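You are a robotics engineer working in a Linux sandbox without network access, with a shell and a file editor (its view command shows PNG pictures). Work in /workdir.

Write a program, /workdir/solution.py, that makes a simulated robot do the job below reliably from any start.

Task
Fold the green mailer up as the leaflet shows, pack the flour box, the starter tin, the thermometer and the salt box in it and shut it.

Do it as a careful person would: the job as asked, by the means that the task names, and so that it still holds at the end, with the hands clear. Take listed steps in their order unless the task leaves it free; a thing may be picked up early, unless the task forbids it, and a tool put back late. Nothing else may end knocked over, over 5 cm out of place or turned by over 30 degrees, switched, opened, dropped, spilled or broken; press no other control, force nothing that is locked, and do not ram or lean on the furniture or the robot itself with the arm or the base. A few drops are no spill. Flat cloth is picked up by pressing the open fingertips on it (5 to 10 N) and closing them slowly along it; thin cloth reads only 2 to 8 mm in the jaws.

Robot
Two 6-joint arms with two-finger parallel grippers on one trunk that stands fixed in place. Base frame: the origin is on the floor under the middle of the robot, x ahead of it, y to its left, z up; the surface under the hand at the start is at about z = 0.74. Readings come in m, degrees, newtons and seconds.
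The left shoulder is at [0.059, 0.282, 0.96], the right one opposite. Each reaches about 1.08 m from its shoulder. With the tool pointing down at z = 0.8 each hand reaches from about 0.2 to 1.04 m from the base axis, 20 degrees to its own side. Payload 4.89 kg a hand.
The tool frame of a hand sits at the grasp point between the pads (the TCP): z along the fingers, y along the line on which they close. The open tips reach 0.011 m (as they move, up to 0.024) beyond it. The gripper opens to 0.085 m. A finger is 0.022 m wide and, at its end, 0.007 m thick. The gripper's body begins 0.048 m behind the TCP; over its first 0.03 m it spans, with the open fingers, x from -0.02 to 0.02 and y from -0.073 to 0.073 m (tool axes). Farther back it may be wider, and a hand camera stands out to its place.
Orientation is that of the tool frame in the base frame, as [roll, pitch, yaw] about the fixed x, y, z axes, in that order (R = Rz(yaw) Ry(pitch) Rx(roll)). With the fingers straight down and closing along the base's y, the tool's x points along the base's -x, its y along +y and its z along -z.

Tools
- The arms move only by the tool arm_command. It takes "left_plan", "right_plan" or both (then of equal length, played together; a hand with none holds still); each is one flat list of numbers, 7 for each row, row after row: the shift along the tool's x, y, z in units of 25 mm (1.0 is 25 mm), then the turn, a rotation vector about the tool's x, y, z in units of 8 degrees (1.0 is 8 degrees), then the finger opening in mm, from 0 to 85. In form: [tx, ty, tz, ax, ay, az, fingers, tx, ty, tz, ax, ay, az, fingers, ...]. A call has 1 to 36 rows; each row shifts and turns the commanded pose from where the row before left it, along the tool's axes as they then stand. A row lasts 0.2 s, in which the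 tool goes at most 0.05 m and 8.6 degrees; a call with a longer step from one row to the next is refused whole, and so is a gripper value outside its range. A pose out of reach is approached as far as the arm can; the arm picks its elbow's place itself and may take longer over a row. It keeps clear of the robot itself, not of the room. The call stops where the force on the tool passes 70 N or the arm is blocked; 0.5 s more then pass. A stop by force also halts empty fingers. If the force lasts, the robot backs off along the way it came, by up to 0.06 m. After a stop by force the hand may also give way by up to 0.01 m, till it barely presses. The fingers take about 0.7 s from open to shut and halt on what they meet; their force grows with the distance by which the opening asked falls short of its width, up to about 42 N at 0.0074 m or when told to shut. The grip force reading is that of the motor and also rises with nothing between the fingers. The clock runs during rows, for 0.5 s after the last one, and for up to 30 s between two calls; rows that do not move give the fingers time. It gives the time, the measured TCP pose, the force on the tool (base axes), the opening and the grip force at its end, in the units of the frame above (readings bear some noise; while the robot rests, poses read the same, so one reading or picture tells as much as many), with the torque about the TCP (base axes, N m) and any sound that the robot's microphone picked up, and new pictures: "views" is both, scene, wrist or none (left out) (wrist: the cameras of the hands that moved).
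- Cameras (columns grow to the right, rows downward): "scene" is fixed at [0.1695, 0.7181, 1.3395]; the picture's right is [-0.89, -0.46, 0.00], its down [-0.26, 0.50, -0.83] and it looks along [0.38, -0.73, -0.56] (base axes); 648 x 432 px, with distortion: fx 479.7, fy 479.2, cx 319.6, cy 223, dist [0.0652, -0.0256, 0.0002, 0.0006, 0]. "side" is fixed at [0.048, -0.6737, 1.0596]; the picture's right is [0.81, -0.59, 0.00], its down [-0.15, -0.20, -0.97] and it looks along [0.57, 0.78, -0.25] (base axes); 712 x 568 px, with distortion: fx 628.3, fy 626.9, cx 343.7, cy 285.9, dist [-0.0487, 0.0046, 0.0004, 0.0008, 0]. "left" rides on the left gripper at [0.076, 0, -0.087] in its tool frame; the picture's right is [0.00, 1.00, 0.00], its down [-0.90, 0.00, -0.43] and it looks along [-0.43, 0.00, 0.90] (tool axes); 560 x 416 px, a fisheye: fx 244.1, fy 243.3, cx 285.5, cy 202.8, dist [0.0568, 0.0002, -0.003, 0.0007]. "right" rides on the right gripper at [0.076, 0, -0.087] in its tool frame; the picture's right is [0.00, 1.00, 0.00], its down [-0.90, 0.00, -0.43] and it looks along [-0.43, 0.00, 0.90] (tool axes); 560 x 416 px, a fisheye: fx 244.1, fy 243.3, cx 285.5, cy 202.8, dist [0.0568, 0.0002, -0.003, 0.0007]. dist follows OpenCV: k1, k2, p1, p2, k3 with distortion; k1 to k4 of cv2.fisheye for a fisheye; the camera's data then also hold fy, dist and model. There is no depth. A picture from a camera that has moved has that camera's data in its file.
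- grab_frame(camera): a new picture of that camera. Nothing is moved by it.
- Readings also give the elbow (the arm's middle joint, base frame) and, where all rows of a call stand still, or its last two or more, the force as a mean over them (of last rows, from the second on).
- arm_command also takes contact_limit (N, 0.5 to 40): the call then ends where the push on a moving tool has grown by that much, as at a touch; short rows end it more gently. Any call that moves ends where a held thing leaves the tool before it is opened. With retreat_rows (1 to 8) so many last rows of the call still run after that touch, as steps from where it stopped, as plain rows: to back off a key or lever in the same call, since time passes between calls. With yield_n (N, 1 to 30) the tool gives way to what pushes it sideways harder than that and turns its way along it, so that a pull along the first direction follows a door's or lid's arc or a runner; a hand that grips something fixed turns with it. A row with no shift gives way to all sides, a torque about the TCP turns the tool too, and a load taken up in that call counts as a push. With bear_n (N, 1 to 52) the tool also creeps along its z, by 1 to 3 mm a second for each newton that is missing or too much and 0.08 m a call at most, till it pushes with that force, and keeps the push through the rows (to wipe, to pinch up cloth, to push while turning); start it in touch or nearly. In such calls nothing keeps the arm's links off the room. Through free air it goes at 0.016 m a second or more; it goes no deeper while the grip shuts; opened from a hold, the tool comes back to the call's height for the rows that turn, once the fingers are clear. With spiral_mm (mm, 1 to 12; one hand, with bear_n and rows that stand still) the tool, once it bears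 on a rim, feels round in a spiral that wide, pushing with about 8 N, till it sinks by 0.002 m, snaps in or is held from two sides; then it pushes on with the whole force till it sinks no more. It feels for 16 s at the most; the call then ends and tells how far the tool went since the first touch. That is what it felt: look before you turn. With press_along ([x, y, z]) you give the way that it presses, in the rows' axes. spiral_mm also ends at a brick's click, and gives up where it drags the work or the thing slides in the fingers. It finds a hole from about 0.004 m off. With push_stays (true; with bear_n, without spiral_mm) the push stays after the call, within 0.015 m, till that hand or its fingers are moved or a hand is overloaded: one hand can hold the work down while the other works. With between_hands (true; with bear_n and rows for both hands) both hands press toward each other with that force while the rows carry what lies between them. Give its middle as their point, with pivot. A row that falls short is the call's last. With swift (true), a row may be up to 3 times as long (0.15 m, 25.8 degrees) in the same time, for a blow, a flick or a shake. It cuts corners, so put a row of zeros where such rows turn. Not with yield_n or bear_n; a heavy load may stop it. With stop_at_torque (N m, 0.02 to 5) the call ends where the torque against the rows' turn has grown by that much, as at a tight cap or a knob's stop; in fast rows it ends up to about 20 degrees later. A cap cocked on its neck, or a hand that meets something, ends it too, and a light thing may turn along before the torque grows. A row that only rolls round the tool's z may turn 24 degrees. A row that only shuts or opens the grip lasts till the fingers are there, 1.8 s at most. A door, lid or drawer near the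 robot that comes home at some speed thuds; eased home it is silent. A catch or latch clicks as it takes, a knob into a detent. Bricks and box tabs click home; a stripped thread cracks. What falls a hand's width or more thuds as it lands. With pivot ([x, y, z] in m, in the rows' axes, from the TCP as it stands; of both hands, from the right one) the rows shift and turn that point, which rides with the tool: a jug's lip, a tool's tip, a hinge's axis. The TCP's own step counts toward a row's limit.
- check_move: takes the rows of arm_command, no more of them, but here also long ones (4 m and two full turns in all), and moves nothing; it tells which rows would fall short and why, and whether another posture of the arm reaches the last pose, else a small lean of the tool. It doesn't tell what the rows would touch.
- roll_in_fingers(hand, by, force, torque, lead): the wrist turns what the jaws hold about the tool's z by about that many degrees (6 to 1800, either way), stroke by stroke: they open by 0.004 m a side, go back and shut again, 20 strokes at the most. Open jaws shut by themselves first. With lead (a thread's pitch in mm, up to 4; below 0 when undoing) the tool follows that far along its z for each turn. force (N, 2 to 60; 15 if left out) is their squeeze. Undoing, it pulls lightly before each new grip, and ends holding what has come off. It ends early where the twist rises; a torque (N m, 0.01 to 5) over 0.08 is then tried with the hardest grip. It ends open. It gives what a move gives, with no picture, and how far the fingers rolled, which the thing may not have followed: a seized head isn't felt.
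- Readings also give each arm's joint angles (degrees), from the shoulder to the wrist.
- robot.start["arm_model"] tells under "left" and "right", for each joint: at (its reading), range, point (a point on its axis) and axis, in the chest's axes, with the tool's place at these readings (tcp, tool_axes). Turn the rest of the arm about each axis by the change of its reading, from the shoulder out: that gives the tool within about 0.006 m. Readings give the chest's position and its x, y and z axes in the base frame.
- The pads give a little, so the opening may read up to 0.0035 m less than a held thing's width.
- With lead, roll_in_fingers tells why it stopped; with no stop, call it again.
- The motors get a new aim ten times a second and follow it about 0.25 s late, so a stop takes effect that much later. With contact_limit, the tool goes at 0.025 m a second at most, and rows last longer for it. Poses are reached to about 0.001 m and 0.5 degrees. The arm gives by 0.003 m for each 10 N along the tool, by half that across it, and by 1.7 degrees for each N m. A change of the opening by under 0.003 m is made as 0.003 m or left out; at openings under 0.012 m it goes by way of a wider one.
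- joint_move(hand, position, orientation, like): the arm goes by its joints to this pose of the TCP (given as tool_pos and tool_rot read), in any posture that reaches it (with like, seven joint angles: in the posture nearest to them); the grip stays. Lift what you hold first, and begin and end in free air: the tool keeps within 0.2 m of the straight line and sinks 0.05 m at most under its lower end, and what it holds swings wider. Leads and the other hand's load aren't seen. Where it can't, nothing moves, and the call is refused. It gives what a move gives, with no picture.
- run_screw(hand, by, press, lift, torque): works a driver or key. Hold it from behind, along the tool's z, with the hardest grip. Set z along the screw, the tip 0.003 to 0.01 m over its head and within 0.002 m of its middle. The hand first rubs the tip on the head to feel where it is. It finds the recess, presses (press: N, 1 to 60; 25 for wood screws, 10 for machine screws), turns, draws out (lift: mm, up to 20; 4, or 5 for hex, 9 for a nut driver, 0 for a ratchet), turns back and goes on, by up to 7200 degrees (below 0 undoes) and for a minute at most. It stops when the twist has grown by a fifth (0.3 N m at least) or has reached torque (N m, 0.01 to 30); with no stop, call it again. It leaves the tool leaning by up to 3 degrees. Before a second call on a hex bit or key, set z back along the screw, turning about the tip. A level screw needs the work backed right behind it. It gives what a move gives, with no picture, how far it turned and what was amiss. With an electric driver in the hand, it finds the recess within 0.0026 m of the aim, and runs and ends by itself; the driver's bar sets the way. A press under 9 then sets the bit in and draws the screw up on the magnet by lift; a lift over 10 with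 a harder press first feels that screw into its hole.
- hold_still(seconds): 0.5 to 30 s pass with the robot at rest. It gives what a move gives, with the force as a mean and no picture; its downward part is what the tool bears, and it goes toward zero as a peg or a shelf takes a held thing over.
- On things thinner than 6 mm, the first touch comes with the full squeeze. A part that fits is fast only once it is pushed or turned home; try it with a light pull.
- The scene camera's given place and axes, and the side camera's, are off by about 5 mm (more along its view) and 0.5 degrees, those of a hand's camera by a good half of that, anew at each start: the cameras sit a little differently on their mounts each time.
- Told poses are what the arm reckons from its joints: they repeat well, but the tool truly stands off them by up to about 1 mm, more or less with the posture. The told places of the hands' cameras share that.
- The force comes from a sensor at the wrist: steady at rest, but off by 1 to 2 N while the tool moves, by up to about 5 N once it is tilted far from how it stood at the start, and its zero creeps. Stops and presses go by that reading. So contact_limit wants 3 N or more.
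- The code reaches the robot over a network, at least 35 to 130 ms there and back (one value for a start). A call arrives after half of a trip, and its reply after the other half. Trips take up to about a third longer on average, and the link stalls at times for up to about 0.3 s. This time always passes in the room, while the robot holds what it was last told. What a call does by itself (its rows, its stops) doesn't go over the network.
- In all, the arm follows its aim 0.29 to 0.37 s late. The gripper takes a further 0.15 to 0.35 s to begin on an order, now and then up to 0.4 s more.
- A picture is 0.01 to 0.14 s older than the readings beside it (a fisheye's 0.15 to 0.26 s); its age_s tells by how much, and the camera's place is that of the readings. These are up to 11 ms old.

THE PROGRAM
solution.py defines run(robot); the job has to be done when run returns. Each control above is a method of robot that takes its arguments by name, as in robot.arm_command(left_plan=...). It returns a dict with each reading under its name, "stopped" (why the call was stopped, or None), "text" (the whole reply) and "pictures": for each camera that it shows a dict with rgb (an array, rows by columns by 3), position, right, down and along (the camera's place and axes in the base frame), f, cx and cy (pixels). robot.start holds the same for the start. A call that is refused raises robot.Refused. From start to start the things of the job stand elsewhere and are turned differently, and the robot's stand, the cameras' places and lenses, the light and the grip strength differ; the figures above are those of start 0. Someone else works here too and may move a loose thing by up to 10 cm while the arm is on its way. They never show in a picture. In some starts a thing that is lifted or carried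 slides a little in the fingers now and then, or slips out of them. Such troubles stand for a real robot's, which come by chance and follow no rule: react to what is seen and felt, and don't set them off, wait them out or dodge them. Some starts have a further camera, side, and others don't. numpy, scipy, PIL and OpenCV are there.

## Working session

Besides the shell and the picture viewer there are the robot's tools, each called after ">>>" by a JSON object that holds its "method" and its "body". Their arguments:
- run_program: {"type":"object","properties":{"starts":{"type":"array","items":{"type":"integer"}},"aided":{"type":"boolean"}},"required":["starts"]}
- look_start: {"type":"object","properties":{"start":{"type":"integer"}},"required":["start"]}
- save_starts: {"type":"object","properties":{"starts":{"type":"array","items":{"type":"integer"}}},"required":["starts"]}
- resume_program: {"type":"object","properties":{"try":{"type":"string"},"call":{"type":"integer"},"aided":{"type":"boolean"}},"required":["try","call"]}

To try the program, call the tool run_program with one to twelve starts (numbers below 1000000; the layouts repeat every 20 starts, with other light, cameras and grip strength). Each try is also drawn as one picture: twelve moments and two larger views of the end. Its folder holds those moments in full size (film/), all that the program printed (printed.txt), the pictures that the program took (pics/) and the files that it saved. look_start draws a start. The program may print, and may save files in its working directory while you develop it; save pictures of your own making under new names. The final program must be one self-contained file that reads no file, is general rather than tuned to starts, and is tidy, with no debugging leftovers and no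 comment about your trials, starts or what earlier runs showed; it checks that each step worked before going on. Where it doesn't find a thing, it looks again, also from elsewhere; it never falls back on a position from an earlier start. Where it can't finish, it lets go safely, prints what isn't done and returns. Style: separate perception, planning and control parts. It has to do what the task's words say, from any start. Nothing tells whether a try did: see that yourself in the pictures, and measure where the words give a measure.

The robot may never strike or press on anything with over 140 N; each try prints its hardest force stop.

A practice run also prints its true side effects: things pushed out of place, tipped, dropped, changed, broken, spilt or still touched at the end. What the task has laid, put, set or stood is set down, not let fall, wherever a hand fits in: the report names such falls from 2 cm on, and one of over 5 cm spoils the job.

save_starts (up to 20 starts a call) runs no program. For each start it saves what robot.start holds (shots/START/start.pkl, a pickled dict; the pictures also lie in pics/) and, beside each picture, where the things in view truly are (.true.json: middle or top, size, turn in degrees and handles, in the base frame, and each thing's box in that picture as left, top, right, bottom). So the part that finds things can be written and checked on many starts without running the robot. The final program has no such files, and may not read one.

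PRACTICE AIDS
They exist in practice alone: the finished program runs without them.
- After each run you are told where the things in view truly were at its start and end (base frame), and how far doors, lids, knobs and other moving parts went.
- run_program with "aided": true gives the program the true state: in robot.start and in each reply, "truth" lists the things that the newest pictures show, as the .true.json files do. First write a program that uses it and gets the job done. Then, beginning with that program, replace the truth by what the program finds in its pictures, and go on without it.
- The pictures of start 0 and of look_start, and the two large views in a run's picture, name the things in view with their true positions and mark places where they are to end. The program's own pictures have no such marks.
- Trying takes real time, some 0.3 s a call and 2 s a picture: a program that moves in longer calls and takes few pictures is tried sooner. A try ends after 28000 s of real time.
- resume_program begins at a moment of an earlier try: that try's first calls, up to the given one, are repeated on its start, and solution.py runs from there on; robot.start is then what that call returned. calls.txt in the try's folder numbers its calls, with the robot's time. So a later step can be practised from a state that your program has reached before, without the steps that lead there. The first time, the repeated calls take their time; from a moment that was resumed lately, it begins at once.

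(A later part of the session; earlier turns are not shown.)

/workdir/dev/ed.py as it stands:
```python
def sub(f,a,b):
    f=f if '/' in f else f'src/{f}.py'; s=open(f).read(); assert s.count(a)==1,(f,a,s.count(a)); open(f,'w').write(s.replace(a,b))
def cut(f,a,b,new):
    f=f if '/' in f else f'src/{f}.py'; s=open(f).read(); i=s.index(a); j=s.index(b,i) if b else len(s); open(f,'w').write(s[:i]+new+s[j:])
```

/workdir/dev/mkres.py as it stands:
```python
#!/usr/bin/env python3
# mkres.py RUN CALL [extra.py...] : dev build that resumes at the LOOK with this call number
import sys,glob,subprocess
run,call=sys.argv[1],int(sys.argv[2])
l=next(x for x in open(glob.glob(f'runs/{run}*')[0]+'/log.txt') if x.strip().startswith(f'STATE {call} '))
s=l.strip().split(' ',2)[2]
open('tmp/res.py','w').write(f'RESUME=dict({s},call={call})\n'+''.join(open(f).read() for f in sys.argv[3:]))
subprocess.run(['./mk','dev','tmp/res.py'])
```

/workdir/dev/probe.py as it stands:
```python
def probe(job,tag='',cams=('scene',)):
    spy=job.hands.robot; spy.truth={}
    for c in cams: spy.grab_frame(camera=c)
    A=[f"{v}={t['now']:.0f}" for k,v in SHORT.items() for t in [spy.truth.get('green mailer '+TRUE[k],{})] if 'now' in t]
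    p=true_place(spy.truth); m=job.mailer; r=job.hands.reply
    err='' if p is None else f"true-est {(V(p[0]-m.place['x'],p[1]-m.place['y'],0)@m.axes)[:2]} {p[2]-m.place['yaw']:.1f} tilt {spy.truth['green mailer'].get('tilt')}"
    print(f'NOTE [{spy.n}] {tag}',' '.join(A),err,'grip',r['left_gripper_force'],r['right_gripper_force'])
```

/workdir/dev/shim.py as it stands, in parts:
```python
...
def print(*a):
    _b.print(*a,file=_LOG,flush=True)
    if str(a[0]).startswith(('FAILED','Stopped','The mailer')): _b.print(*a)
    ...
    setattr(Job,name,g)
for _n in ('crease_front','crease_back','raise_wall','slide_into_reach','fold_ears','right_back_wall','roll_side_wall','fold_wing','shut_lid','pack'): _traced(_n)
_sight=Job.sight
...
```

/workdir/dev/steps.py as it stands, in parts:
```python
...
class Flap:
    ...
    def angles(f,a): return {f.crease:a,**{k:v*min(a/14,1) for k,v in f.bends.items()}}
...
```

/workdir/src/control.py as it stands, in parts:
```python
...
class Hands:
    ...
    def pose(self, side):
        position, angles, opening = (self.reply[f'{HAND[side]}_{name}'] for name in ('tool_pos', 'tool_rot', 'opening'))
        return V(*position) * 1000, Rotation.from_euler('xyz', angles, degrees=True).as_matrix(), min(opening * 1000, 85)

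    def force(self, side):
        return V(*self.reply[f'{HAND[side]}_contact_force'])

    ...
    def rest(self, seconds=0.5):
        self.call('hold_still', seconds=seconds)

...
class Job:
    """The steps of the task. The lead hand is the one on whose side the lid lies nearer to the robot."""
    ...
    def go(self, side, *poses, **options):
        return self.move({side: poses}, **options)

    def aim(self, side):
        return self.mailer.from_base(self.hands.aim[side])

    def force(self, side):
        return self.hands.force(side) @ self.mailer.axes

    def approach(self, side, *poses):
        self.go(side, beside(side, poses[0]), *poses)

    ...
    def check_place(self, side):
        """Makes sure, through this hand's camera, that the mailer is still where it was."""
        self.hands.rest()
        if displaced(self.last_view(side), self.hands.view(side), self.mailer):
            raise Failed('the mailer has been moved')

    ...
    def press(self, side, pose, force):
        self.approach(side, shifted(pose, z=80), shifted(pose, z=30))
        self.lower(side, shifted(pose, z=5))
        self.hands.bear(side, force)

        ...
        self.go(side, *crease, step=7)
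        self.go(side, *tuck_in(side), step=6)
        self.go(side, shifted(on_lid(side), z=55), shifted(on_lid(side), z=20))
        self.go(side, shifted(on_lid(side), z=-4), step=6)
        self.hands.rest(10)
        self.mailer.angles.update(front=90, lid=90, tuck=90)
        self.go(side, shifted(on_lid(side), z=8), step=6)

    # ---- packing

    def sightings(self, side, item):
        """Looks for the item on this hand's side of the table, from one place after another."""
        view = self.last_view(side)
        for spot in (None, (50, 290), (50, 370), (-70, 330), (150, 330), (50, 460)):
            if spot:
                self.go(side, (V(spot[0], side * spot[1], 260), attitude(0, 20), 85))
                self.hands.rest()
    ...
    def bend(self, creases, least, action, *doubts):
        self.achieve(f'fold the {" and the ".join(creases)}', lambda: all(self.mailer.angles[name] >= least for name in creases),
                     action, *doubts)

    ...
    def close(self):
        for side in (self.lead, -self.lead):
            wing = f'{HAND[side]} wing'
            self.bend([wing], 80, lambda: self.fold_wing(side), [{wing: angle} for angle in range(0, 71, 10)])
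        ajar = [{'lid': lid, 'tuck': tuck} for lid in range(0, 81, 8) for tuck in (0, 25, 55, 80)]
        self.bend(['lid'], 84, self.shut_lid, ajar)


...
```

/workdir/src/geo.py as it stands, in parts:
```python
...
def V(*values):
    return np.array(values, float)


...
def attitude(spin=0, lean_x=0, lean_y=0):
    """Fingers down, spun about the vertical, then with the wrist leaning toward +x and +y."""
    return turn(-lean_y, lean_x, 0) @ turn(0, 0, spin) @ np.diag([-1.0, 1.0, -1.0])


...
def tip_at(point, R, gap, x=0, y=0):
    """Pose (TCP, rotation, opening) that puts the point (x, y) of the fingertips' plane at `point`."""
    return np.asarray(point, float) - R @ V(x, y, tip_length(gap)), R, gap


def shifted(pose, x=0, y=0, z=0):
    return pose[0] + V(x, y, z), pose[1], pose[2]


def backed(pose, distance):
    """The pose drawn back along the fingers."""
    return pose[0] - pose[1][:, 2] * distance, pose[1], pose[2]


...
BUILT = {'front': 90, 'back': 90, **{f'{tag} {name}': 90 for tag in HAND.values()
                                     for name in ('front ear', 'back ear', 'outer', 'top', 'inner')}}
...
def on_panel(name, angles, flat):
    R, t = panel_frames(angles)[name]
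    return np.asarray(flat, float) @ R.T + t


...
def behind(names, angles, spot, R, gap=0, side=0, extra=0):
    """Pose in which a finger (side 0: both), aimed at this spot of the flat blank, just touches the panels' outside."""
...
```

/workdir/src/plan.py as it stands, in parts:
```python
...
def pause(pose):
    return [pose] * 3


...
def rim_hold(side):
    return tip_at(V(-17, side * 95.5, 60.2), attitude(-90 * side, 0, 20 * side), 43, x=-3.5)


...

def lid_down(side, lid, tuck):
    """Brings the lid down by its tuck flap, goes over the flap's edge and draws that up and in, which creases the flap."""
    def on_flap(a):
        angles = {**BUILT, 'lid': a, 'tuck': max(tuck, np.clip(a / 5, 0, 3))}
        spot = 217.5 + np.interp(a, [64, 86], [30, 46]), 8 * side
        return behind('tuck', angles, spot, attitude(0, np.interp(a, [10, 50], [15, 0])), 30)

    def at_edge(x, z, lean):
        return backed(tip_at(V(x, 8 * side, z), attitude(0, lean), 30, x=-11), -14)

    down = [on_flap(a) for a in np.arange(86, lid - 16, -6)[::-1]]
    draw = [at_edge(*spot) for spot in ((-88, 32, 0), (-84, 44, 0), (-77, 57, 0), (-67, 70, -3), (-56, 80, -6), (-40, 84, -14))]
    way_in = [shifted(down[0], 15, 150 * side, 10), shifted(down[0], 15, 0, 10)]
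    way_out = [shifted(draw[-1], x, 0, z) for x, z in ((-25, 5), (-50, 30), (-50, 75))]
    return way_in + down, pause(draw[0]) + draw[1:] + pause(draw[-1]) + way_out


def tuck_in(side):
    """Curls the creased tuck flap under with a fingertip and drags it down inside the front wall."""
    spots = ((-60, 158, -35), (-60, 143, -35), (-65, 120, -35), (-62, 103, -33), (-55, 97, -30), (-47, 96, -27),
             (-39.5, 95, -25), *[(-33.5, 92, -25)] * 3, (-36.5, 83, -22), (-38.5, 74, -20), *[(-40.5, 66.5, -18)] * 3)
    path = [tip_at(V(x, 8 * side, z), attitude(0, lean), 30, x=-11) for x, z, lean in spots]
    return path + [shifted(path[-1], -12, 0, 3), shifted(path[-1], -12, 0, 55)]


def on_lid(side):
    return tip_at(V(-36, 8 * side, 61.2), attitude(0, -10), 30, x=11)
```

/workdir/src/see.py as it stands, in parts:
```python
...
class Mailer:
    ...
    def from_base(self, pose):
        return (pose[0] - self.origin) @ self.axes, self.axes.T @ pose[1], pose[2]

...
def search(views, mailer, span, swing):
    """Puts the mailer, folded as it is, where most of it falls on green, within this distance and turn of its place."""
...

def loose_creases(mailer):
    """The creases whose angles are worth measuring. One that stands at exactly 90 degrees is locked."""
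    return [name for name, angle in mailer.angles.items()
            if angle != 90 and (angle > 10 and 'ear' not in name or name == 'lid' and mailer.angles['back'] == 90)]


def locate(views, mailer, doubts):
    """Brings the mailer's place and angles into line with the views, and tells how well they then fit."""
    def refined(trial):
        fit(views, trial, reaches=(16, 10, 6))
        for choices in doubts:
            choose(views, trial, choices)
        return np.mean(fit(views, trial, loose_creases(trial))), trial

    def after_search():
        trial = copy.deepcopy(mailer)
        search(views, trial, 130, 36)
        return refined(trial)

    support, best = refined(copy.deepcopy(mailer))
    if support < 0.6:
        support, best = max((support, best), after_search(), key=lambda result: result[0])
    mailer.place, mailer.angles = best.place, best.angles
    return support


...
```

```bash
cd /workdir && grep "LOOK" runs/044_start4/log.txt | tail -12 | cut -c1-100; python3 - <<'E'
import glob,re,os
for d in sorted(glob.glob('runs/04[0-4]*')):
    if not os.path.exists(d+'/log.txt'): continue
    L=[l.rstrip() for l in open(d+'/log.txt') if 'STATE' not in l]
    for i,l in enumerate(L):
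        if l.startswith('DO') and 'shut_lid' in l:
            S=[re.sub(r'\s+',' ',x.strip()).split(' ',1)[1] for x in L[i+1:i+20] if x.startswith('     [')]
            e=re.search(r'at (\S+ \S+ \S+) err (\[.*?\] \S+)',L[i-1]); n=next((x for x in L[i:] if x.startswith('LOOK')),''); e2=re.search(r'at (\S+ \S+ \S+)',n)
            print(d[5:],e and e[2],S[2],'|',' '.join(x.split('F')[1].split('g')[0] for x in S[3:7]),'|',e and e2 and [round(float(b)-float(a)) for a,b in zip(e[1].split(),e2[1].split())]); break
E
```

```text
LOOK [185] t411 q [0.75] at 592.8 12.9 1.9 err [ 0.5 -0.1] 0.1 | F=92/90 B=89 lfe=90/90 lbe=90/90 lo
LOOK [209] t465 q [0.65] at 591.9 14.2 2.1 err [0.8 0.9] 0.1 | F=90/90 B=90 lfe=90/90 lbe=90/90 lo=9
LOOK [233] t495 q [0.66] at 592.3 14.0 2.1 err [1.4 1. ] 0.1 | F=90/90 B=90/89 lfe=90/90 lbe=90/90 l
LOOK [256] t522 q [0.65] at 592.2 14.1 2.1 err [1.3 1. ] 0.2 | F=90 B=90 lfe=90 lbe=90/90 lo=90/90 l
LOOK [283] t554 q [0.7] at 591.6 13.2 2.0 err [0.6 0.1] 0.0 | F=92/90 B=90/89 lfe=90 lbe=90/90 lo=90
LOOK [306] t580 q [0.67] at 591.2 13.9 1.9 err [0.2 0.9] 0.0 | F=93 B=90 lfe=90 lbe=90/90 lo=90/90 l
LOOK [320] t629 q [0.69] at 589.3 14.4 2.5 err [-0.6  1.3] 0.6 | F=93/90 B=90/89 L=-3/-1 lfe=90/90 l
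LOOK [334] t677 q [0.7] at 587.9 15.1 3.2 err [-0.8  1. ] 0.4 | F=94/90 B=90/89 L=-3/-1 lfe=90/90 lb
LOOK [360] t741 q [0.82, 0.82] at 646.0 13.7 -15.5 err [-0.4  0.4] 0.4 | F=90/90 B=90 L=48/50 T=62/6
LOOK [382] t801 q [0.79] at 667.9 18.8 -20.7 err [1.4 4.6] -0.0 | F=90/90 B=90 L=36/27 T=69/69 lfe=9
LOOK [404] t858 q [0.81] at 690.5 20.9 -26.1 err [1.3 4.3] -0.2 | F=90/91 B=90 L=36/27 T=70/69 lfe=9
LOOK [426] t917 q [0.78] at 711.6 22.2 -31.8 err [1.5 4.8] -0.3 | F=90/91 B=90 L=36/26 T=69/69 lfe=9
040_start16 [-2.1  0.7] -0.6 l [-15.6 106.2 77.9] F[-3. -0.4 31.3] g45.6 | [-0.5 1.1 1.3]  [-0.2 1.8 -0.4]  [ 0. 1.6 -1.3]  [-0.5 1. -0.3]  | [2, 0, 0]
040_start6 [-1.3 -0.3] 0.5 r [ -17.2 -106.5 77.3] F[-5.6 0.9 31.7] g45.6 | [ 0.5 -0.2 2.2]  [ 0.3 -0.2 0.4]  [-0.6 -0.9 0.1]  [-0.2 -0.2 0. ]  | [1, 0, 0]
041_start10 [ 0.1 -0. ] -0.3 l [-15.5 107. 78.3] F[-5.2 0.7 32.6] g44.3 | [0.4 0.2 0. ]  [ 1.4 0.1 -0.5]  [ 1.8 -0. -0.9]  [ 1.1 0.2 -0.7]  | [1, 0, 0]
041_start18 [3.1 2.4] -0.0 r [ -16.8 -105.6 79.3] F[-3.4 -0.2 31. ] g45.6 | [-1.2 0.7 0.9]  [-0.4 0.7 -0.3]  [-1. 0.2 -0.1]  [-1. 0.3 -0.3]  | [0, 1, -1]
041_start7 [-0.1  0.3] -0.1 r [ -16. -107.5 77.7] F[-1.8 0.3 31.4] g45.2 | [-0.3 -0.4 0.7]  [ 0.3 -1. -0.3]  [-0.2 -0.9 -0.2]  [ 0.4 -1.2 -0.7]  | [1, 0, 0]
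043_start1 [-1.2  2. ] -0.5 r [ -16.1 -106.3 79. ] F[-5.9 0.2 31.6] g45.2 | [1.4 0. 0.5]  [ 1.5 -0.3 -0.4]  [ 0.9 0.3 -0.8]  [ 0.8 -0.3 -0.6]  | [3, 0, -1]
043_start25 [-0.9 -0.4] 0.2 l [-15.6 106.1 78.2] F[-4.1 -1.1 32.6] g45.6 | [ 0.1 -0.5 1.3]  [ 0.9 -0.8 0.1]  [ 0.5 -1.3 -0.7]  [ 1.3 -0.8 -1. ]  | [3, -1, 1]
043_start28 [-1.4  0.7] -0.5 l [-15.8 106.7 77.4] F[-3.6 -1.5 31.8] g45.2 | [0.4 0.8 1.6]  [-0.8 0.8 -0.5]  [-0.3 0.4 -0.8]  [-0.4 0.6 0. ]  | [2, 0, 0]
043_start3 [-1.2 -0.1] -0.3 l [-16.5 107.3 78.3] F[-3.8 -1.6 31.6] g44.8 | [ 0.1 -1.2 0.8]  [ 0.6 0.2 -1.2]  [ 0. -0.3 -1. ]  [-0.1 -0.1 -1. ]  | [4, 2, 0]
043_start32 [-0.8 -1.4] 0.1 l [-16.4 106.2 78.5] F[-5.3 1.5 32.1] g44.0 | [ 0.6 -0.2 2.1]  [ 0.7 -0.5 1. ]  [ 0.3 -0. 0.4]  [0. 0.1 0.9]  | [5, -3, 1]
044_start0 [ 0.3 -1.8] -0.2 l [-15.6 106.7 78.7] F[-2.6 0.3 32.7] g44.9 | [-0. 0.1 0.9]  [ 0.2 -0.3 -0.4]  [ 0. -0.5 -0.8]  [ 0.3 -0.6 -0.1]  | [3, 4, 0]
044_start11 [ 0.  -0.7] 0.1 r [ -14.9 -105.9 78. ] F[-3.5 -0.3 31.3] g45.6 | [-0.1 -1. 1.2]  [ 0. -1.2 -0.4]  [-0.2 -1.1 -0.7]  [-0.4 -1.2 -0.5]  | [3, 1, 0]
044_start2 [-1.6 -0.6] 0.4 r [ -15.8 -107.1 77.3] F[-4.8 1. 32.9] g45.2 | [-0.4 0. 0.6]  [ 0.3 -0. 0. ]  [-0.1 -0.8 -0.1]  [-0.3 -0.8 -0.3]  | [3, 0, 0]
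044_start33 [-1.5 -0.8] 0.1 l [-16.2 106. 78.7] F[-1.7 0.4 30. ] g44.6 | [ 1.1 -2. 0.7]  [-0. -1.1 -1.1]  [-0.7 -1.5 -1.7]  [-0.4 -0.9 -1.4]  | [2, 0, 0]
044_start4 [-0.8  1. ] 0.4 r [ -15.7 -106.5 78.2] F[-1.8 0.3 30.3] g46.0 | [-0.1 -0.2 1.1]  [ 0.8 -1. 0.1]  [0.3 0.2 0.7]  [-2.4 0. 0.9]  | [58, -1, -19]
```

View /workdir/runs/044_start4/film.png

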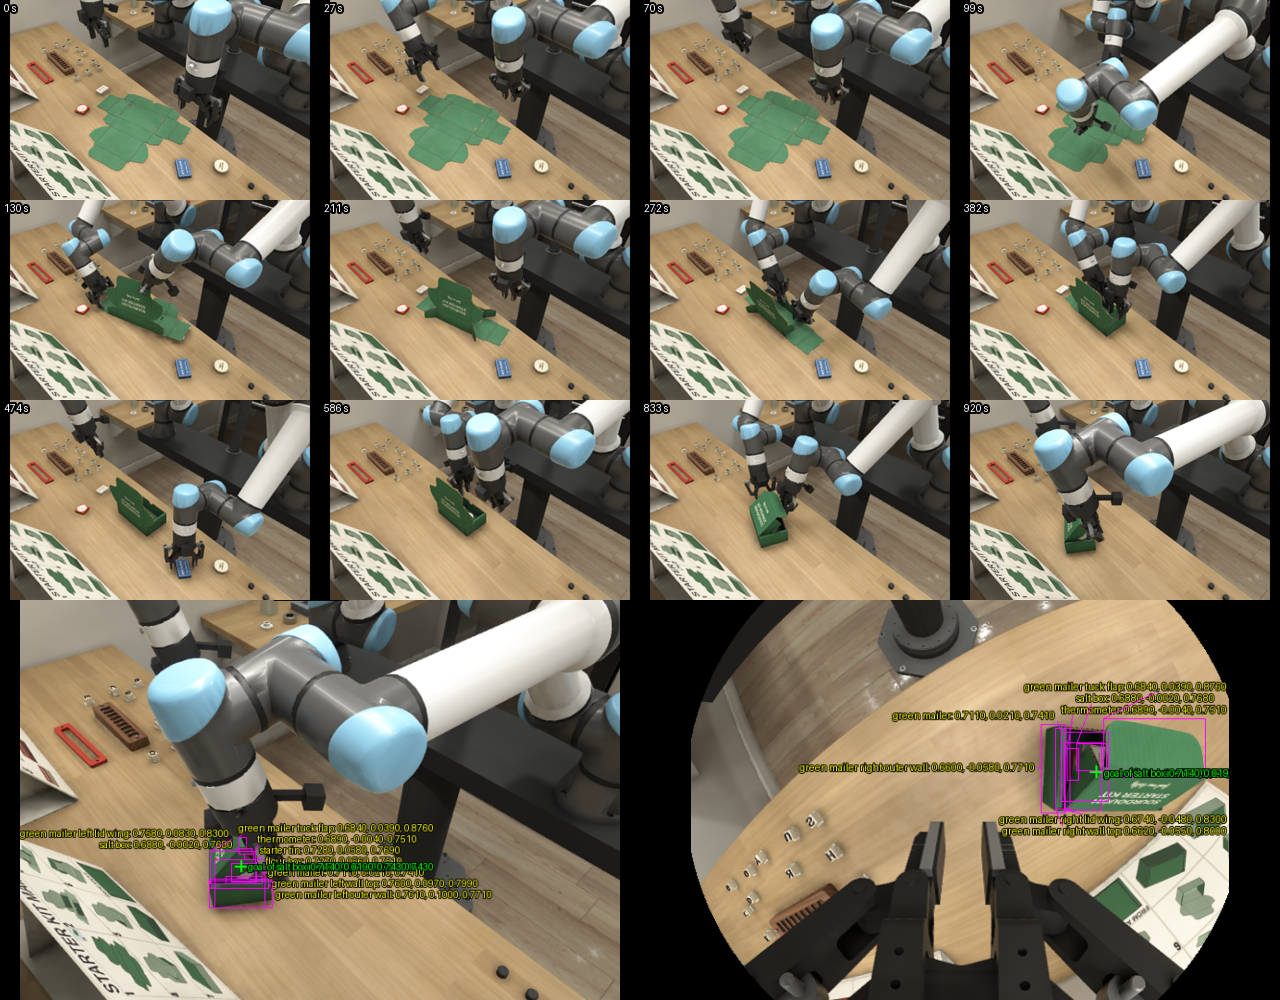

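```bash
cd /workdir && cat > dev/x2.py <<'E'
def shut_lid(self):
    side = self.lead
    down, crease = lid_down(side, self.mailer.angles['lid'], self.mailer.angles['tuck'])
    self.press(-side, rim_hold(-side), 32)
    self.check_place(side)
    def P(tag): probe(self,tag+f' hold {self.aim(-side)[0]} {self.mailer.from_base(self.hands.pose(-side))[0]} F{self.force(-side)}')
    self.approach(side, *down); P('down')
    self.go(side, *crease[:6], step=7); P('c6')
    self.go(side, *crease[6:11], step=7); P('c11')
    self.go(side, *crease[11:], step=7); P('c out')
    T=tuck_in(side)
    for i in range(0,len(T),2):
        self.go(side, *T[i:i+2], step=6); P(f't{i}')
    raise SystemExit
Job.shut_lid=shut_lid
_run2=run
def run(robot):
    try: _run2(robot)
    except SystemExit: pass
E
python3 dev/mkres.py 044_start4 334 dev/probe.py dev/x2.py; sed -i "s/print(re.sub(r' (F|B|L|T|\[lr\]\[fb\]e|\[lr\]w)=\\\\S+','',l\[5:\]) if .* else l\[5:\],'|',last)/print(re.sub(r' ('+sys.argv[2]+r')=\\\\S+| grip.*','',l[5:]),'|',last)/; s/python3 - \$1/python3 - \$1 \"\${2:-B|[lr][fb]e|[lr][oti]}\"/" nt; cat nt
```

```text
#!/bin/bash
# ./nt RUN : probe notes with the preceding move
python3 - $1 "${2:-B|[lr][fb]e|[lr][oti]}" <<'P'
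import sys,glob,re
for d in sorted(glob.glob(f'runs/{sys.argv[1]}*')):
    last=''
    for l in open(d+'/log.txt'):
        l=re.sub(r'\s+',' ',l.strip())
        if re.match(r'\[\d+\] [lr] \[',l): last=l.split(' ',1)[1]
        elif l.startswith('NOTE'): print(re.sub(r' ('+sys.argv[2]+r')=\S+| grip.*','',l[5:]),'|',last)
        elif l.startswith(('FAILED','LOOK','DO','Stopped')) or 'heard' in l or 'stopped' in l: print(l[:200])
P
```

>>> {"method": "resume_program", "body": {"try": "044_start4", "call": 334, "aided": true}}

```text
start 4: the program ran to its end; ended at 722 s after 35 calls; force stops 0; side effects: starter kit right side is still touched; starter kit right roll is still touched; picture: runs/050_start4/film.png
truly, at the start (base frame, m): green mailer middle [0.588, 0.01, 0.741], turned -72.0 degrees; flour box middle [0.642, 0.309, 0.748], turned -124.0 degrees; green mailer inside top [0.592, 0.012, 0.743], turned -72.0 degrees; starter tin middle [0.536, 0.394, 0.749], turned -150.0 degrees; thermometer middle [0.762, -0.197, 0.748], turned -154.0 degrees; salt box middle [0.623, -0.252, 0.748], turned -169.0 degrees; green mailer right inner wall middle [0.646, -0.167, 0.741], turned to 0.0 degrees (shut 90.0, open 0.0); green mailer right wall top middle [0.636, -0.137, 0.741], turned to 0.0 degrees (shut 90.0, open 0.0); green mailer right outer wall middle [0.626, -0.106, 0.741], turned to -0.0 degrees (shut 90.0, open 0.0); green mailer right front ear middle [0.545, -0.123, 0.741], turned to -0.0 degrees (shut 90.0, open 0.0); green mailer left inner wall middle [0.531, 0.188, 0.741], turned to 0.0 degrees (shut 90.0, open 0.0); green mailer left back ear middle [0.631, 0.144, 0.741], turned to 0.0 degrees (shut 90.0, open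 0.0); green mailer left lid wing middle [0.713, 0.159, 0.741], turned to 0.0 degrees (shut 90.0, open 0.0); green mailer right back ear middle [0.701, -0.073, 0.741], turned to 0.0 degrees (shut 90.0, open 0.0); green mailer left wall top middle [0.541, 0.158, 0.741], turned to 0.0 degrees (shut 90.0, open 0.0); green mailer left outer wall middle [0.55, 0.127, 0.741], turned to -0.0 degrees (shut 90.0, open 0.0)
truly, at the end (base frame, m): green mailer middle [0.591, 0.014, 0.741], turned -87.0 degrees; flour box middle [0.59, 0.049, 0.751], turned -177.0 degrees; green mailer inside top [0.595, 0.015, 0.743], turned -87.0 degrees; starter tin middle [0.59, 0.053, 0.769], turned -151.0 degrees; thermometer middle [0.593, -0.017, 0.751], turned -177.0 degrees; salt box middle [0.59, -0.017, 0.768], turned -177.0 degrees; green mailer right wall top middle [0.595, -0.075, 0.799], turned to 90.7 degrees (shut 90.0, open 0.0); green mailer right lid wing middle [0.596, -0.063, 0.82], turned to 101.2 degrees (shut 90.0, open 0.0); green mailer tuck flap middle [0.544, 0.012, 0.861], turned to 63.8 degrees (shut 90.0, open 0.0); green mailer right outer wall middle [0.595, -0.079, 0.771], turned to 90.2 degrees (shut 90.0, open 0.0); green mailer right front ear middle [0.565, -0.077, 0.769], turned to 89.7 degrees (shut 90.0, open 0.0); green mailer right inner wall middle [0.594, -0.071, 0.771], turned to 88.6 degrees (shut 90.0, open 0.0); green mailer right back ear middle [0.625, -0.074, 0.769], turned to 89.7 degrees (shut 90.0, open 0.0); green mailer lid middle [0.607, 0.015, 0.835], turned to 48.0 degrees (shut 90.0, open 0.0); green mailer front wall middle [0.537, 0.012, 0.77], turned to 90.6 degrees (shut 90.0, open 0.0); green mailer left lid wing middle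 [0.589, 0.092, 0.82], turned to 101.4 degrees (shut 90.0, open 0.0)
truly, parts that move: green mailer right inner wall turns from 90 (shut) to 0 (open) degrees: 0 at the start, 0 to 110 on the way, 88.6 at the end; green mailer right wall top turns from 90 (shut) to 0 (open) degrees: 0 at the start, -0.8 to 98.2 on the way, 90.7 at the end; green mailer right outer wall turns from 90 (shut) to 0 (open) degrees: -0 at the start, -0 to 90.3 on the way, 90.2 at the end; green mailer right front ear turns from 90 (shut) to 0 (open) degrees: -0 at the start, -68 to 144.5 on the way, 89.7 at the end; green mailer left inner wall turns from 90 (shut) to 0 (open) degrees: 0 at the start, 0 to 110.3 on the way, 88.1 at the end; green mailer left back ear turns from 90 (shut) to 0 (open) degrees: 0 at the start, -74.9 to 147.4 on the way, 89.5 at the end; green mailer left lid wing turns from 90 (shut) to 0 (open) degrees: 0 at the start, 0 to 169.1 on the way, 101.4 at the end; green mailer right back ear turns from 90 (shut) to 0 (open) degrees: 0 at the start, -74.9 to 150.6 on the way, 89.7 at the end
```

```bash
cd /workdir && ./nt 050
```

```text
LOOK [338] t680 q [0.71] at 587.5 14.9 3.3 err [-1.1 1. ] 0.4 | F=93 B=90 L=-3 lfe=90 lbe=90/90 lo=90/90 lt=90/91 li=90 lw=107/102 rfe=90 rbe=90/90 ro=90/90 rt=90/91 ri=90/89 rw=106/101
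[345] down hold [ -15.8 -106.4 77.8] [ -15.7 -106.8 77.5] F[-2.4 0.1 33. ] F=90 L=84 T=3 rw=101 true-est [ 1.6 -0.4] -0.3 tilt 0 | l [-96.8 7.2 94.5] F[ 0.3 -0.1 1.3] g30.0
[347] c6 hold [ -15.8 -106.4 77.8] [ -15.7 -106.8 77.4] F[-1.8 0.3 32. ] F=91 L=66 T=76 lw=101 rw=101 true-est [ 2.3 -0.5] -0.5 tilt 0 | l [-80.8 7.8 79.6] F[-4.4 0.1 0.8] g30.0
[349] c11 hold [ -15.8 -106.4 77.8] [ -15.6 -106.9 77.4] F[-2.1 0.3 31.8] F=91 L=50 T=109 lw=101 rw=101 true-est [ 2.3 -0.5] -0.5 tilt 0 | l [-54. 7.6 92.9] F[-3. -0.2 0.7] g30.0
[351] c out hold [ -15.8 -106.4 77.8] [ -15.6 -106.8 77.3] F[-1.9 0.2 32. ] F=91 L=49 T=56 rw=101 true-est [ 2.3 -0.5] -0.5 tilt 0 | l [-102.9 7.8 167.3] F[-0.4 -0.5 0.9] g30.0
[353] t0 hold [ -15.8 -106.4 77.8] [ -15.6 -106.8 77.3] F[-2.3 0.5 32.5] F=91 L=49 T=56 rw=101 true-est [ 2.3 -0.5] -0.5 tilt 0 | l [-82.9 7.6 157.1] F[ 0.5 -0.2 0.9] g30.0
[355] t2 hold [ -15.8 -106.4 77.8] [ -15.6 -106.8 77.3] F[-2.5 0.5 32.7] F=91 L=52 T=69 lw=101 rw=101 true-est [ 2.3 -0.5] -0.5 tilt 0 | l [-84.6 8.2 118.5] F[ 0.2 -0.8 1.9] g30.0
[357] t4 hold [ -15.8 -106.4 77.8] [ -15.6 -106.8 77.3] F[-1.8 0.4 32.3] F=91 L=50 T=91 lw=101 rw=101 true-est [ 2.3 -0.5] -0.5 tilt 0 | l [-68.7 7.7 113.3] F[-2.6 -0.2 1.2] g30.0
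[359] t6 hold [ -15.8 -106.4 77.8] [ -15.5 -106.8 77.3] F[-2.4 0.4 32.5] F=91 L=48 T=111 lw=101 rw=101 true-est [ 2.3 -0.5] -0.5 tilt 0 | l [-54.4 7.7 110.3] F[-3.1 -0.9 2.1] g30.0
[361] t8 hold [ -15.8 -106.4 77.8] [ -15.5 -106.8 77.3] F[-1.8 0.7 31.9] F=91 L=48 T=111 lw=101 rw=101 true-est [ 2.6 -0.5] -0.3 tilt 0 | l [-53.9 7.7 110.3] F[-3.2 -1.1 2.1] g30.0
[363] t10 hold [ -15.8 -106.4 77.8] [ -15.5 -106.9 77.3] F[-1.5 0.2 32.2] F=91 L=59 T=111 lw=101 rw=101 true-est [ 2.6 -0.5] -0.3 tilt 0 | l [-57.3 7.8 94.4] F[-2.7 -1.2 2.1] g30.0
[365] t12 hold [ -15.8 -106.4 77.8] [ -15.5 -106.9 77.3] F[-1.5 0.4 32. ] F=91 L=64 T=110 lw=101 rw=101 true-est [ 2.6 -0.5] -0.3 tilt 0 | l [-59. 7.6 86.5] F[-1.9 -0.8 1.3] g30.0
[367] t14 hold [ -15.8 -106.4 77.8] [ -15.4 -106.9 77.2] F[-1.1 0.1 32.1] F=91 L=63 T=93 lw=101 rw=101 true-est [ 3. -0.5] -0.4 tilt 0 | l [-71. 7.8 89.7] F[-1.2 -0.9 0.5] g30.0
[369] t16 hold [ -15.8 -106.4 77.8] [ -15.4 -106.9 77.2] F[-1. 0.2 31.7] F=91 L=48 T=64 lw=101 rw=101 true-est [ 3.3 -0.6] -0.5 tilt 0 | l [-70.2 7.6 141.8] F[-0.6 0.5 1.2] g30.0
```

```bash
cd /workdir && python3 - <<'E'
exec(open('dev/ed.py').read())
cut('plan','def lid_down','def on_lid','''def lid_down(side, lid, tuck):
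    """Brings the lid down by its tuck flap, goes over the flap's edge and draws that up and in, which creases the flap."""
    def on_flap(a):
        angles = {**BUILT, 'lid': a, 'tuck': max(tuck, np.clip(a / 5, 0, 3))}
        spot = 217.5 + np.interp(a, [64, 86], [30, 46]), 8 * side
        return behind('tuck', angles, spot, attitude(0, np.interp(a, [10, 50], [15, 0])), 30)

    def at_edge(x, z, lean):
        return backed(tip_at(V(x, 8 * side, z), attitude(0, lean), 30, x=-11), -14)

    down = [on_flap(a) for a in np.arange(86, lid - 16, -6)[::-1]]
    draw = [at_edge(*spot) for spot in ((-88, 32, 0), (-84, 44, 0), (-77, 57, 0), (-67, 70, -3), (-56, 80, -6), (-40, 84, -14))]
    way_in = [shifted(down[0], 15, 150 * side, 10), shifted(down[0], 15, 0, 10)]
    way_out = [shifted(draw[-1], x, 0, z) for x, z in ((-25, 5), (-50, 30), (-50, 75))]
    return way_in + down, pause(draw[0]) + draw[1:] + pause(draw[-1]) + way_out


def tuck_path(side, lid, tuck):
    """Curls the creased tuck flap under with a fingertip and drags it down inside the front wall."""
    def on_flap(a, b, give):
        spot = on_panel('tuck', {**BUILT, 'lid': a, 'tuck': b}, (217.5 + 28, 8 * side, give))
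        return tip_at(spot, attitude(0, np.interp(a + b, [120, 160, 180], [-35, -25, -18])), 30, x=-11)

    curl = [on_flap(lid + 2, b, np.interp(b, [tuck, 113], [0, 5])) for b in np.linspace(tuck, 113, 8)]
    drag = [on_flap(a, np.interp(a, [62, 71], [113, 108]), 5) for a in np.linspace(lid + 2, 71, 7)]
    return [shifted(curl[0], -10, 0, 45), shifted(curl[0], -5, 0, 20), *curl, *pause(curl[-1]), *drag, *pause(drag[-1]),
            shifted(drag[-1], -14), shifted(drag[-1], -20, 0, 55)]


''')
cut('control','    def shut_lid','    # ---- packing','''    def hold_rim(self):
        self.press(-self.lead, rim_hold(-self.lead), 32)
        self.check_place(self.lead)

    def crease_lid(self):
        down, crease = lid_down(self.lead, self.mailer.angles['lid'], self.mailer.angles['tuck'])
        self.hold_rim()
        self.approach(self.lead, *down)
        self.go(self.lead, *crease, step=7)
        self.mailer.angles.update(lid=48, tuck=58)

    def tuck_in(self):
        start, *path = tuck_path(self.lead, self.mailer.angles['lid'], self.mailer.angles['tuck'])
        self.hold_rim()
        self.approach(self.lead, start)
        self.go(self.lead, *path, step=6)
        self.mailer.angles.update(lid=71, tuck=102)

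    def press_lid_home(self):
        side = self.lead
        self.approach(side, shifted(on_lid(side), z=55))
        self.check_place(-side)
        self.go(side, shifted(on_lid(side), z=-4), step=5)
        self.hands.rest(10)
        self.mailer.angles.update(front=90, lid=90, tuck=90)
        self.go(side, shifted(on_lid(side), z=8), step=6)

''')
cut('control',"        ajar = [","\n\ndef run","""        ajar = [{'lid': lid, 'tuck': tuck} for lid in range(0, 57, 8) for tuck in (0, 30, 60)]
        ajar += [{'lid': lid, 'tuck': 175 - lid} for lid in (64, 72, 80)]
        self.bend(['tuck'], 40, self.crease_lid, ajar)
        self.bend(['lid'], 61, self.tuck_in, ajar)
        self.bend(['lid'], 84, lambda: self.press_lid_home() if self.mailer.angles['lid'] >= 61 else self.tuck_in(), ajar)
""")
sub('dev/shim.py',"'shut_lid',","'crease_lid','tuck_in','press_lid_home',")
sub('./sm',"'shut_lid':'L'","'crease_lid':'T','tuck_in':'L','press_lid_home':'L'")
E
cat > dev/x2.py <<'E'
def tuck_in(self):
    side=self.lead
    start, *T = tuck_path(self.lead, self.mailer.angles['lid'], self.mailer.angles['tuck'])
    self.hold_rim()
    self.approach(self.lead, start)
    for i in range(0,len(T),3):
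        self.go(side, *T[i:i+3], step=6); probe(self,f't{i}')
    self.mailer.angles.update(lid=71, tuck=102)
Job.tuck_in=tuck_in
E
python3 dev/mkres.py 044_start4 334 dev/probe.py dev/x2.py
```

```text
(no output)
```

>>> {"method": "resume_program", "body": {"try": "044_start4", "call": 334, "aided": true}}

```text
start 4: the program ran to its end; ended at 777 s after 59 calls; force stops 0; side effects: none; picture: runs/051_start4/film.png
truly, at the start (base frame, m): green mailer middle [0.588, 0.01, 0.741], turned -72.0 degrees; flour box middle [0.642, 0.309, 0.748], turned -124.0 degrees; green mailer inside top [0.592, 0.012, 0.743], turned -72.0 degrees; starter tin middle [0.536, 0.394, 0.749], turned -150.0 degrees; thermometer middle [0.762, -0.197, 0.748], turned -154.0 degrees; salt box middle [0.623, -0.252, 0.748], turned -169.0 degrees; green mailer right inner wall middle [0.646, -0.167, 0.741], turned to 0.0 degrees (shut 90.0, open 0.0); green mailer right wall top middle [0.636, -0.137, 0.741], turned to 0.0 degrees (shut 90.0, open 0.0); green mailer right outer wall middle [0.626, -0.106, 0.741], turned to -0.0 degrees (shut 90.0, open 0.0); green mailer right front ear middle [0.545, -0.123, 0.741], turned to -0.0 degrees (shut 90.0, open 0.0); green mailer left inner wall middle [0.531, 0.188, 0.741], turned to 0.0 degrees (shut 90.0, open 0.0); green mailer left back ear middle [0.631, 0.144, 0.741], turned to 0.0 degrees (shut 90.0, open 0.0); green mailer left lid wing middle [0.713, 0.159, 0.741], turned to 0.0 degrees (shut 90.0, open 0.0); green mailer right back ear middle [0.701, -0.073, 0.741], turned to 0.0 degrees (shut 90.0, open 0.0); green mailer left wall top middle [0.541, 0.158, 0.741], turned to 0.0 degrees (shut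 90.0, open 0.0); green mailer left outer wall middle [0.55, 0.127, 0.741], turned to -0.0 degrees (shut 90.0, open 0.0)
truly, at the end (base frame, m): green mailer middle [0.591, 0.015, 0.741], turned -88.0 degrees; starter tin middle [0.59, 0.053, 0.769], turned -151.0 degrees; salt box middle [0.59, -0.017, 0.768], turned -177.0 degrees; green mailer left wall top middle [0.587, 0.105, 0.799], turned to 90.9 degrees (shut 90.0, open 0.0); green mailer right wall top middle [0.595, -0.076, 0.799], turned to 90.6 degrees (shut 90.0, open 0.0); green mailer left outer wall middle [0.587, 0.108, 0.771], turned to 89.5 degrees (shut 90.0, open 0.0); green mailer right outer wall middle [0.595, -0.079, 0.771], turned to 89.5 degrees (shut 90.0, open 0.0); green mailer left lid wing middle [0.589, 0.092, 0.777], turned to 101.4 degrees (shut 90.0, open 0.0); green mailer left inner wall middle [0.587, 0.101, 0.771], turned to 88.4 degrees (shut 90.0, open 0.0); green mailer right lid wing middle [0.596, -0.063, 0.777], turned to 101.2 degrees (shut 90.0, open 0.0); green mailer right inner wall middle [0.595, -0.072, 0.771], turned to 88.7 degrees (shut 90.0, open 0.0); green mailer lid middle [0.592, 0.015, 0.798], turned to 91.5 degrees (shut 90.0, open 0.0); green mailer back wall middle [0.645, 0.017, 0.771], turned to 90.1 degrees (shut 90.0, open 0.0); green mailer tuck flap middle [0.54, 0.012, 0.771], turned to 88.0 degrees (shut 90.0, open 0.0); green mailer front wall middle [0.537, 0.012, 0.77], turned to 89.7 degrees (shut 90.0, open 0.0); letter o block middle [0.672, -0.415, 0.753], turned -170.0 degrees
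truly, parts that move: green mailer right inner wall turns from 90 (shut) to 0 (open) degrees: 0 at the start, 0 to 88.7 on the way, 88.7 at the end; green mailer right wall top turns from 90 (shut) to 0 (open) degrees: 0 at the start, 0 to 90.7 on the way, 90.6 at the end; green mailer right outer wall turns from 90 (shut) to 0 (open) degrees: -0 at the start, -0 to 90.1 on the way, 89.5 at the end; green mailer right front ear turns from 90 (shut) to 0 (open) degrees: -0 at the start, -0 to 89.6 on the way, 89.5 at the end; green mailer left inner wall turns from 90 (shut) to 0 (open) degrees: 0 at the start, 0 to 88.4 on the way, 88.4 at the end; green mailer left back ear turns from 90 (shut) to 0 (open) degrees: 0 at the start, 0 to 89.5 on the way, 89.5 at the end; green mailer left lid wing turns from 90 (shut) to 0 (open) degrees: 0 at the start, 0 to 101.5 on the way, 101.4 at the end; green mailer right back ear turns from 90 (shut) to 0 (open) degrees: 0 at the start, 0 to 89.6 on the way, 89.5 at the end
The mailer is folded, packed and shut.
```

```bash
cd /workdir && ./nt 051 | sed 's/ [lr]\(fe\|be\|o\|t\|i\)=[0-9/]*//g'; tail -1 runs/051*/log.txt
```

```text
LOOK [338] t680 q [0.73] at 587.9 14.7 2.8 err [-0.7 0.8] -0.1 | F=93 B=90 L=-3 lw=105/102 rw=107/101
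DO [338] crease_lid
[348] stopped in row 2 (right hand): the held thing left the tool; the comma
LOOK [353] t714 q [0.78] at 589.5 13.9 3.1 err [-0.3 -0.5] 0.2 | F=93/91 B=90/90 L=47/49 T=56/55 lw=108/101
[361] t0 F=91 L=52 T=63 lw=101 rw=101 true-est [0.3 0.5] -0.2 tilt 0 | l [-73.7 8.1 132. ] F[-1.1 -0.1 1.5] g30.0
[363] t3 F=91 L=54 T=82 lw=101 rw=101 true-est [0.5 0.5] -0.4 tilt 0 | l [-65. 8.2 123.1] F[-3.4 -1.8 2.8] g30.0
[365] t6 F=91 L=55 T=111 lw=101 rw=101 true-est [0.5 0.5] -0.4 tilt 0 | l [-51.4 8.1 119.4] F[-5.9 -1.4 4. ] g30.0
[367] t9 F=91 L=55 T=111 lw=101 rw=101 true-est [0.7 0.5] -0.2 tilt 0 | l [-51.3 8.1 119.4] F[-5.7 -1.1 4. ] g30.0
[369] t12 F=91 L=62 T=112 lw=101 rw=101 true-est [0.7 0.5] -0.2 tilt 0 | l [-55. 7.9 108.8] F[-5. 0.5 3.8] g30.0
[371] t15 F=91 L=72 T=111 lw=101 rw=101 true-est [1.5 0.4] -0.7 tilt 0 | l [-58.8 8.3 92.1] F[-3.7 0.9 2.1] g30.0
[373] t18 F=91 L=76 T=109 lw=101 rw=101 true-est [1.5 0.4] -0.7 tilt 0 | l [-60.3 8.3 85.4] F[-4.1 0.6 2. ] g30.0
[375] t21 F=90 L=74 T=100 lw=101 rw=101 true-est [1.6 0.6] -0.7 tilt 0 | l [-78.9 8.3 140.7] F[ 0.3 -0.7 0. ] g30.0
[377] stopped in row 2 (right hand): the held thing left the tool; the comma
LOOK [382] t751 q [0.73] at 591.5 13.6 2.9 err [ 0.5 -1. ] 0.6 | F=92/90 B=90/89 L=72/74 T=102/100 lw=112/101 rw=117/101
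DO [382] press_lid_home
LOOK [393] t776 q [0.78] at 591.6 13.5 2.7 err [ 0.6 -1.1] 0.4 | F=90/90 B=90/90 L=90/92 T=90/88 lw=112/101 rw=117/101
The mailer is folded, packed and shut.
```

```bash
cd /workdir && python3 - <<'E'
exec(open('dev/ed.py').read())
cut('see','def loose_creases','def locate','''def loose_creases(mailer):
    """The creases whose angles can be measured. One that stands at exactly 90 degrees is locked."""
    angles = mailer.angles
    hidden = ('ear', 'wing') if angles['lid'] > 20 else ('ear',)
    return [name for name, angle in angles.items()
            if angle != 90 and (angle > 10 and not name.endswith(hidden) or name == 'lid' and angles['back'] == 90)]


''')
E
./mk dev && ./dry 2>&1 | tail -8
```

```text
AttributeError: type object 'Job' has no attribute 'shut_lid'
Traceback (most recent call last):
  File "/workdir/dev/fake.py", line 90, in <module>
    for _n in ('crease_front','crease_back','raise_wall','slide_into_reach','fold_ears','right_back_wall','roll_side_wall','fold_w
                                                                                                                                  
  File "/workdir/dev/fake.py", line 84, in traced
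    f=getattr(Job,name)
AttributeError: type object 'Job' has no attribute 'shut_lid'
```

```bash
cd /workdir && sed -i "s/'shut_lid'/'crease_lid','tuck_in','press_lid_home'/" dev/fake.py && sed -n 55,130p dev/fake.py | cut -c1-220; cat dry; time ./dry 2>&1 | tail -24
```

```text
class Dry(Job):
    def find_mailer(j):
        t=j.hands.robot.T['green mailer']; j.mailer.place.update(x=t['centre'][0]*1000,y=t['centre'][1]*1000,yaw=(t['yaw']+180)%180-90); j.lead=1 if j.mailer.place['yaw']>=0 else -1
        j.look()
        for side in HAND: j.go(side,overhead_pose(side)); j.park()
    def look(j,*d):
        j.park(); j.views=[j.hands.robot.T]*2
        if j.hands.robot.step=='fold_ears': j.mailer.angles['back']=81
    def grasp(j,side,view,item,found):
        y=Job.grasp(j,side,view,item,found); c=min(clearance(shifted(pick_pose(item,found.centre,*y),z=z),j.mailer) for z in (0,55,110))
        if c<30 or abs(y[0])>95 or y[1]==0: j.hands.robot.note('clear',c,f'way {V(*y)} at {found.centre}')
        return y
    def check_place(j,side): j.hands.rest()
    def sight(j,view,item,around,span):
        t=j.hands.robot.T[item.name]; c=V(*t['centre'][:2],.74)*1000
        return Sighting((c-j.mailer.origin)@j.mailer.axes,t['yaw']-j.mailer.place['yaw'])
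clutter=lambda *a:0
def find_item(view,item,*a): return Sighting(V(*view[item.name]['centre'][:2],.74)*1000,0)
def reaches(s,side,path):
    f=s.robot; a=f.arm[HAND[side]]; q=f.q[HAND[side]]
    for P in in_rows(s.aim,{side:path},100)[side]:
        q=a.solve(*P[:2],q)
        if a.margin(q)<0 or min(body(a,q,P[0]))<0: return False
    return True
Hands.reaches=reaches
Hands.view=lambda *a:None
Job.note_things=lambda j,views:j.things.update({i.name:V(*j.hands.robot.T[i.name]['centre'])*1000 for i in ITEMS})
Hands.grips=lambda s,side,width,tol:True
def traced(name):
    f=getattr(Job,name)
    def g(job,*a):
        job.hands.robot.step=name+''.join(' '+str(getattr(x,'name',x)) for x in a if not callable(x)) if name not in('fold_ears',) else name
        try: return f(job,*a)
        except Failed as e: print('FAILED',name,e); raise
    setattr(Dry,name,g)
for _n in ('crease_front','crease_back','raise_wall','slide_into_reach','fold_ears','right_back_wall','roll_side_wall','fold_wing','crease_lid','tuck_in','press_lid_home','pack'): traced(_n)
def dry(n,clear=0):
    f=Fake(n,clear); j=f.job=Dry(f); j.find_mailer(); j.build(); j.fill(); j.close(); return f
if __name__=='__main__':
    clear=int(sys.argv[1])
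    for n in (map(int,sys.argv[2:]) if sys.argv[2:] else range(20)):
        f=dry(n,clear); p=f.job.mailer.place
        t=f.T['green mailer']; print(n,t['centre'][:2],(t['yaw']+180)%180-90,f"({p['x']:.0f},{p['y']:.0f},{p['yaw']:.0f}) t={f.t:.0f} calls={f.n}")
        for k,v in f.log.items(): print('    ',*k,*v)
#!/bin/bash
(python3 dev/fake.py 0 0 1 2 3 4 5 6 7 8 9 > tmp/f0.txt 2>&1 &  python3 dev/fake.py 0 10 11 12 13 14 15 16 17 18 19 > tmp/f1.txt 2>&1; wait); cat tmp/f0.txt tmp/f1.txt | sed 's/ t=.*//' | cut -c1-130
Traceback (most recent call last):
  File "/workdir/dev/fake.py", line 96, in <module>
    f=dry(n,clear); p=f.job.mailer.place
  File "/workdir/dev/fake.py", line 92, in dry
    f=Fake(n,clear); j=f.job=Dry(f); j.find_mailer(); j.build(); j.fill(); j.close(); return f
                                                      ~~~~~~~^^
  File "<string>", line 1390, in build
  File "<string>", line 1368, in bend
  File "<string>", line 1365, in achieve
Failed: could not fold the right outer (the side flap did not come up)
FAILED roll_side_wall the side flap did not come up
FAILED roll_side_wall the side flap did not come up
FAILED roll_side_wall the side flap did not come up
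FAILED roll_side_wall the side flap did not come up
Traceback (most recent call last):
  File "/workdir/dev/fake.py", line 96, in <module>
    f=dry(n,clear); p=f.job.mailer.place
  File "/workdir/dev/fake.py", line 92, in dry
    f=Fake(n,clear); j=f.job=Dry(f); j.find_mailer(); j.build(); j.fill(); j.close(); return f
                                                      ~~~~~~~^^
  File "<string>", line 1390, in build
  File "<string>", line 1368, in bend
  File "<string>", line 1365, in achieve
Failed: could not fold the right outer (the side flap did not come up)
real	0m2.193s
user	0m4.212s
sys	0m0.111s
```

```bash
cd /workdir && grep -n "contact_limit" dev/fake.py | cut -c1-260
```

```text
50:            if k.get('contact_limit') in (3,4): s.P[h]=(s.P[h][0]+UP*(15 if k['contact_limit']==4 else 22),s.P[h][1]); stop='touch'
```

```bash
cd /workdir && sed -i "50s/in (3,4):/in (3,4) and not s.step.startswith('roll'):/" dev/fake.py && ./dry 2>&1 | grep -v "^[0-9]" | head -20; python3 dev/fake.py 18 4 2>&1 | grep -i "roll\|lid\|tuck" | cut -c1-170
```

```text
     pack flour box clear 77 way [-115.  -14.] at [ 86. 245.   0.]
     fold_ears l body 24 0 [-120.  166.   63.]
     pack salt box clear 4 way [  5. -14.] at [ 100. -195.    0.]
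     pack flour box clear 16 way [  8. -14.] at [118. 184.   0.]
     pack starter tin l body 8 0 [-208.  279.   26.]
     pack salt box clear 247 way [-14.   0.] at [-205. -374.    0.]
     pack salt box clear 23 way [  3. -14.] at [ 136. -173.    0.]
     raise_wall back l tuck -1 call 44 row 28 [218.  75. 134.] by [218.  51. 129.]
     slide_into_reach r front 6 call 71 row 1 [-54. -64.  80.] by [-41. -64.  60.]
     roll_side_wall 1 l tuck 1 call 134 row 2 [19. 90. 92.] by [ 53.  75. 181.]
     roll_side_wall 1 l left outer 4 call 132 row 1 [-23.  90.  92.] by [-17.  94.  66.]
     roll_side_wall 1 r front 6 call 138 row 1 [-54. -64.  80.] by [-41. -64.  60.]
     roll_side_wall -1 r tuck 1 call 159 row 2 [ 19. -90.  92.] by [ 53. -75. 181.]
     roll_side_wall -1 r right outer 4 call 157 row 1 [-23. -90.  92.] by [-18. -94.  66.]
     roll_side_wall -1 l front 6 call 163 row 1 [-54.  64.  80.] by [-41.  64.  60.]
     crease_lid r right outer 5 call 255 row 1 [ -17. -106.   85.] by [  9. -99.  64.]
     tuck_in r right wing 4 call 265 row 18 [ -17. -106.  110.] by [  4. -88. 105.]
     tuck_in r right outer 5 call 266 row 1 [ -17. -106.   85.] by [  9. -99.  64.]
```

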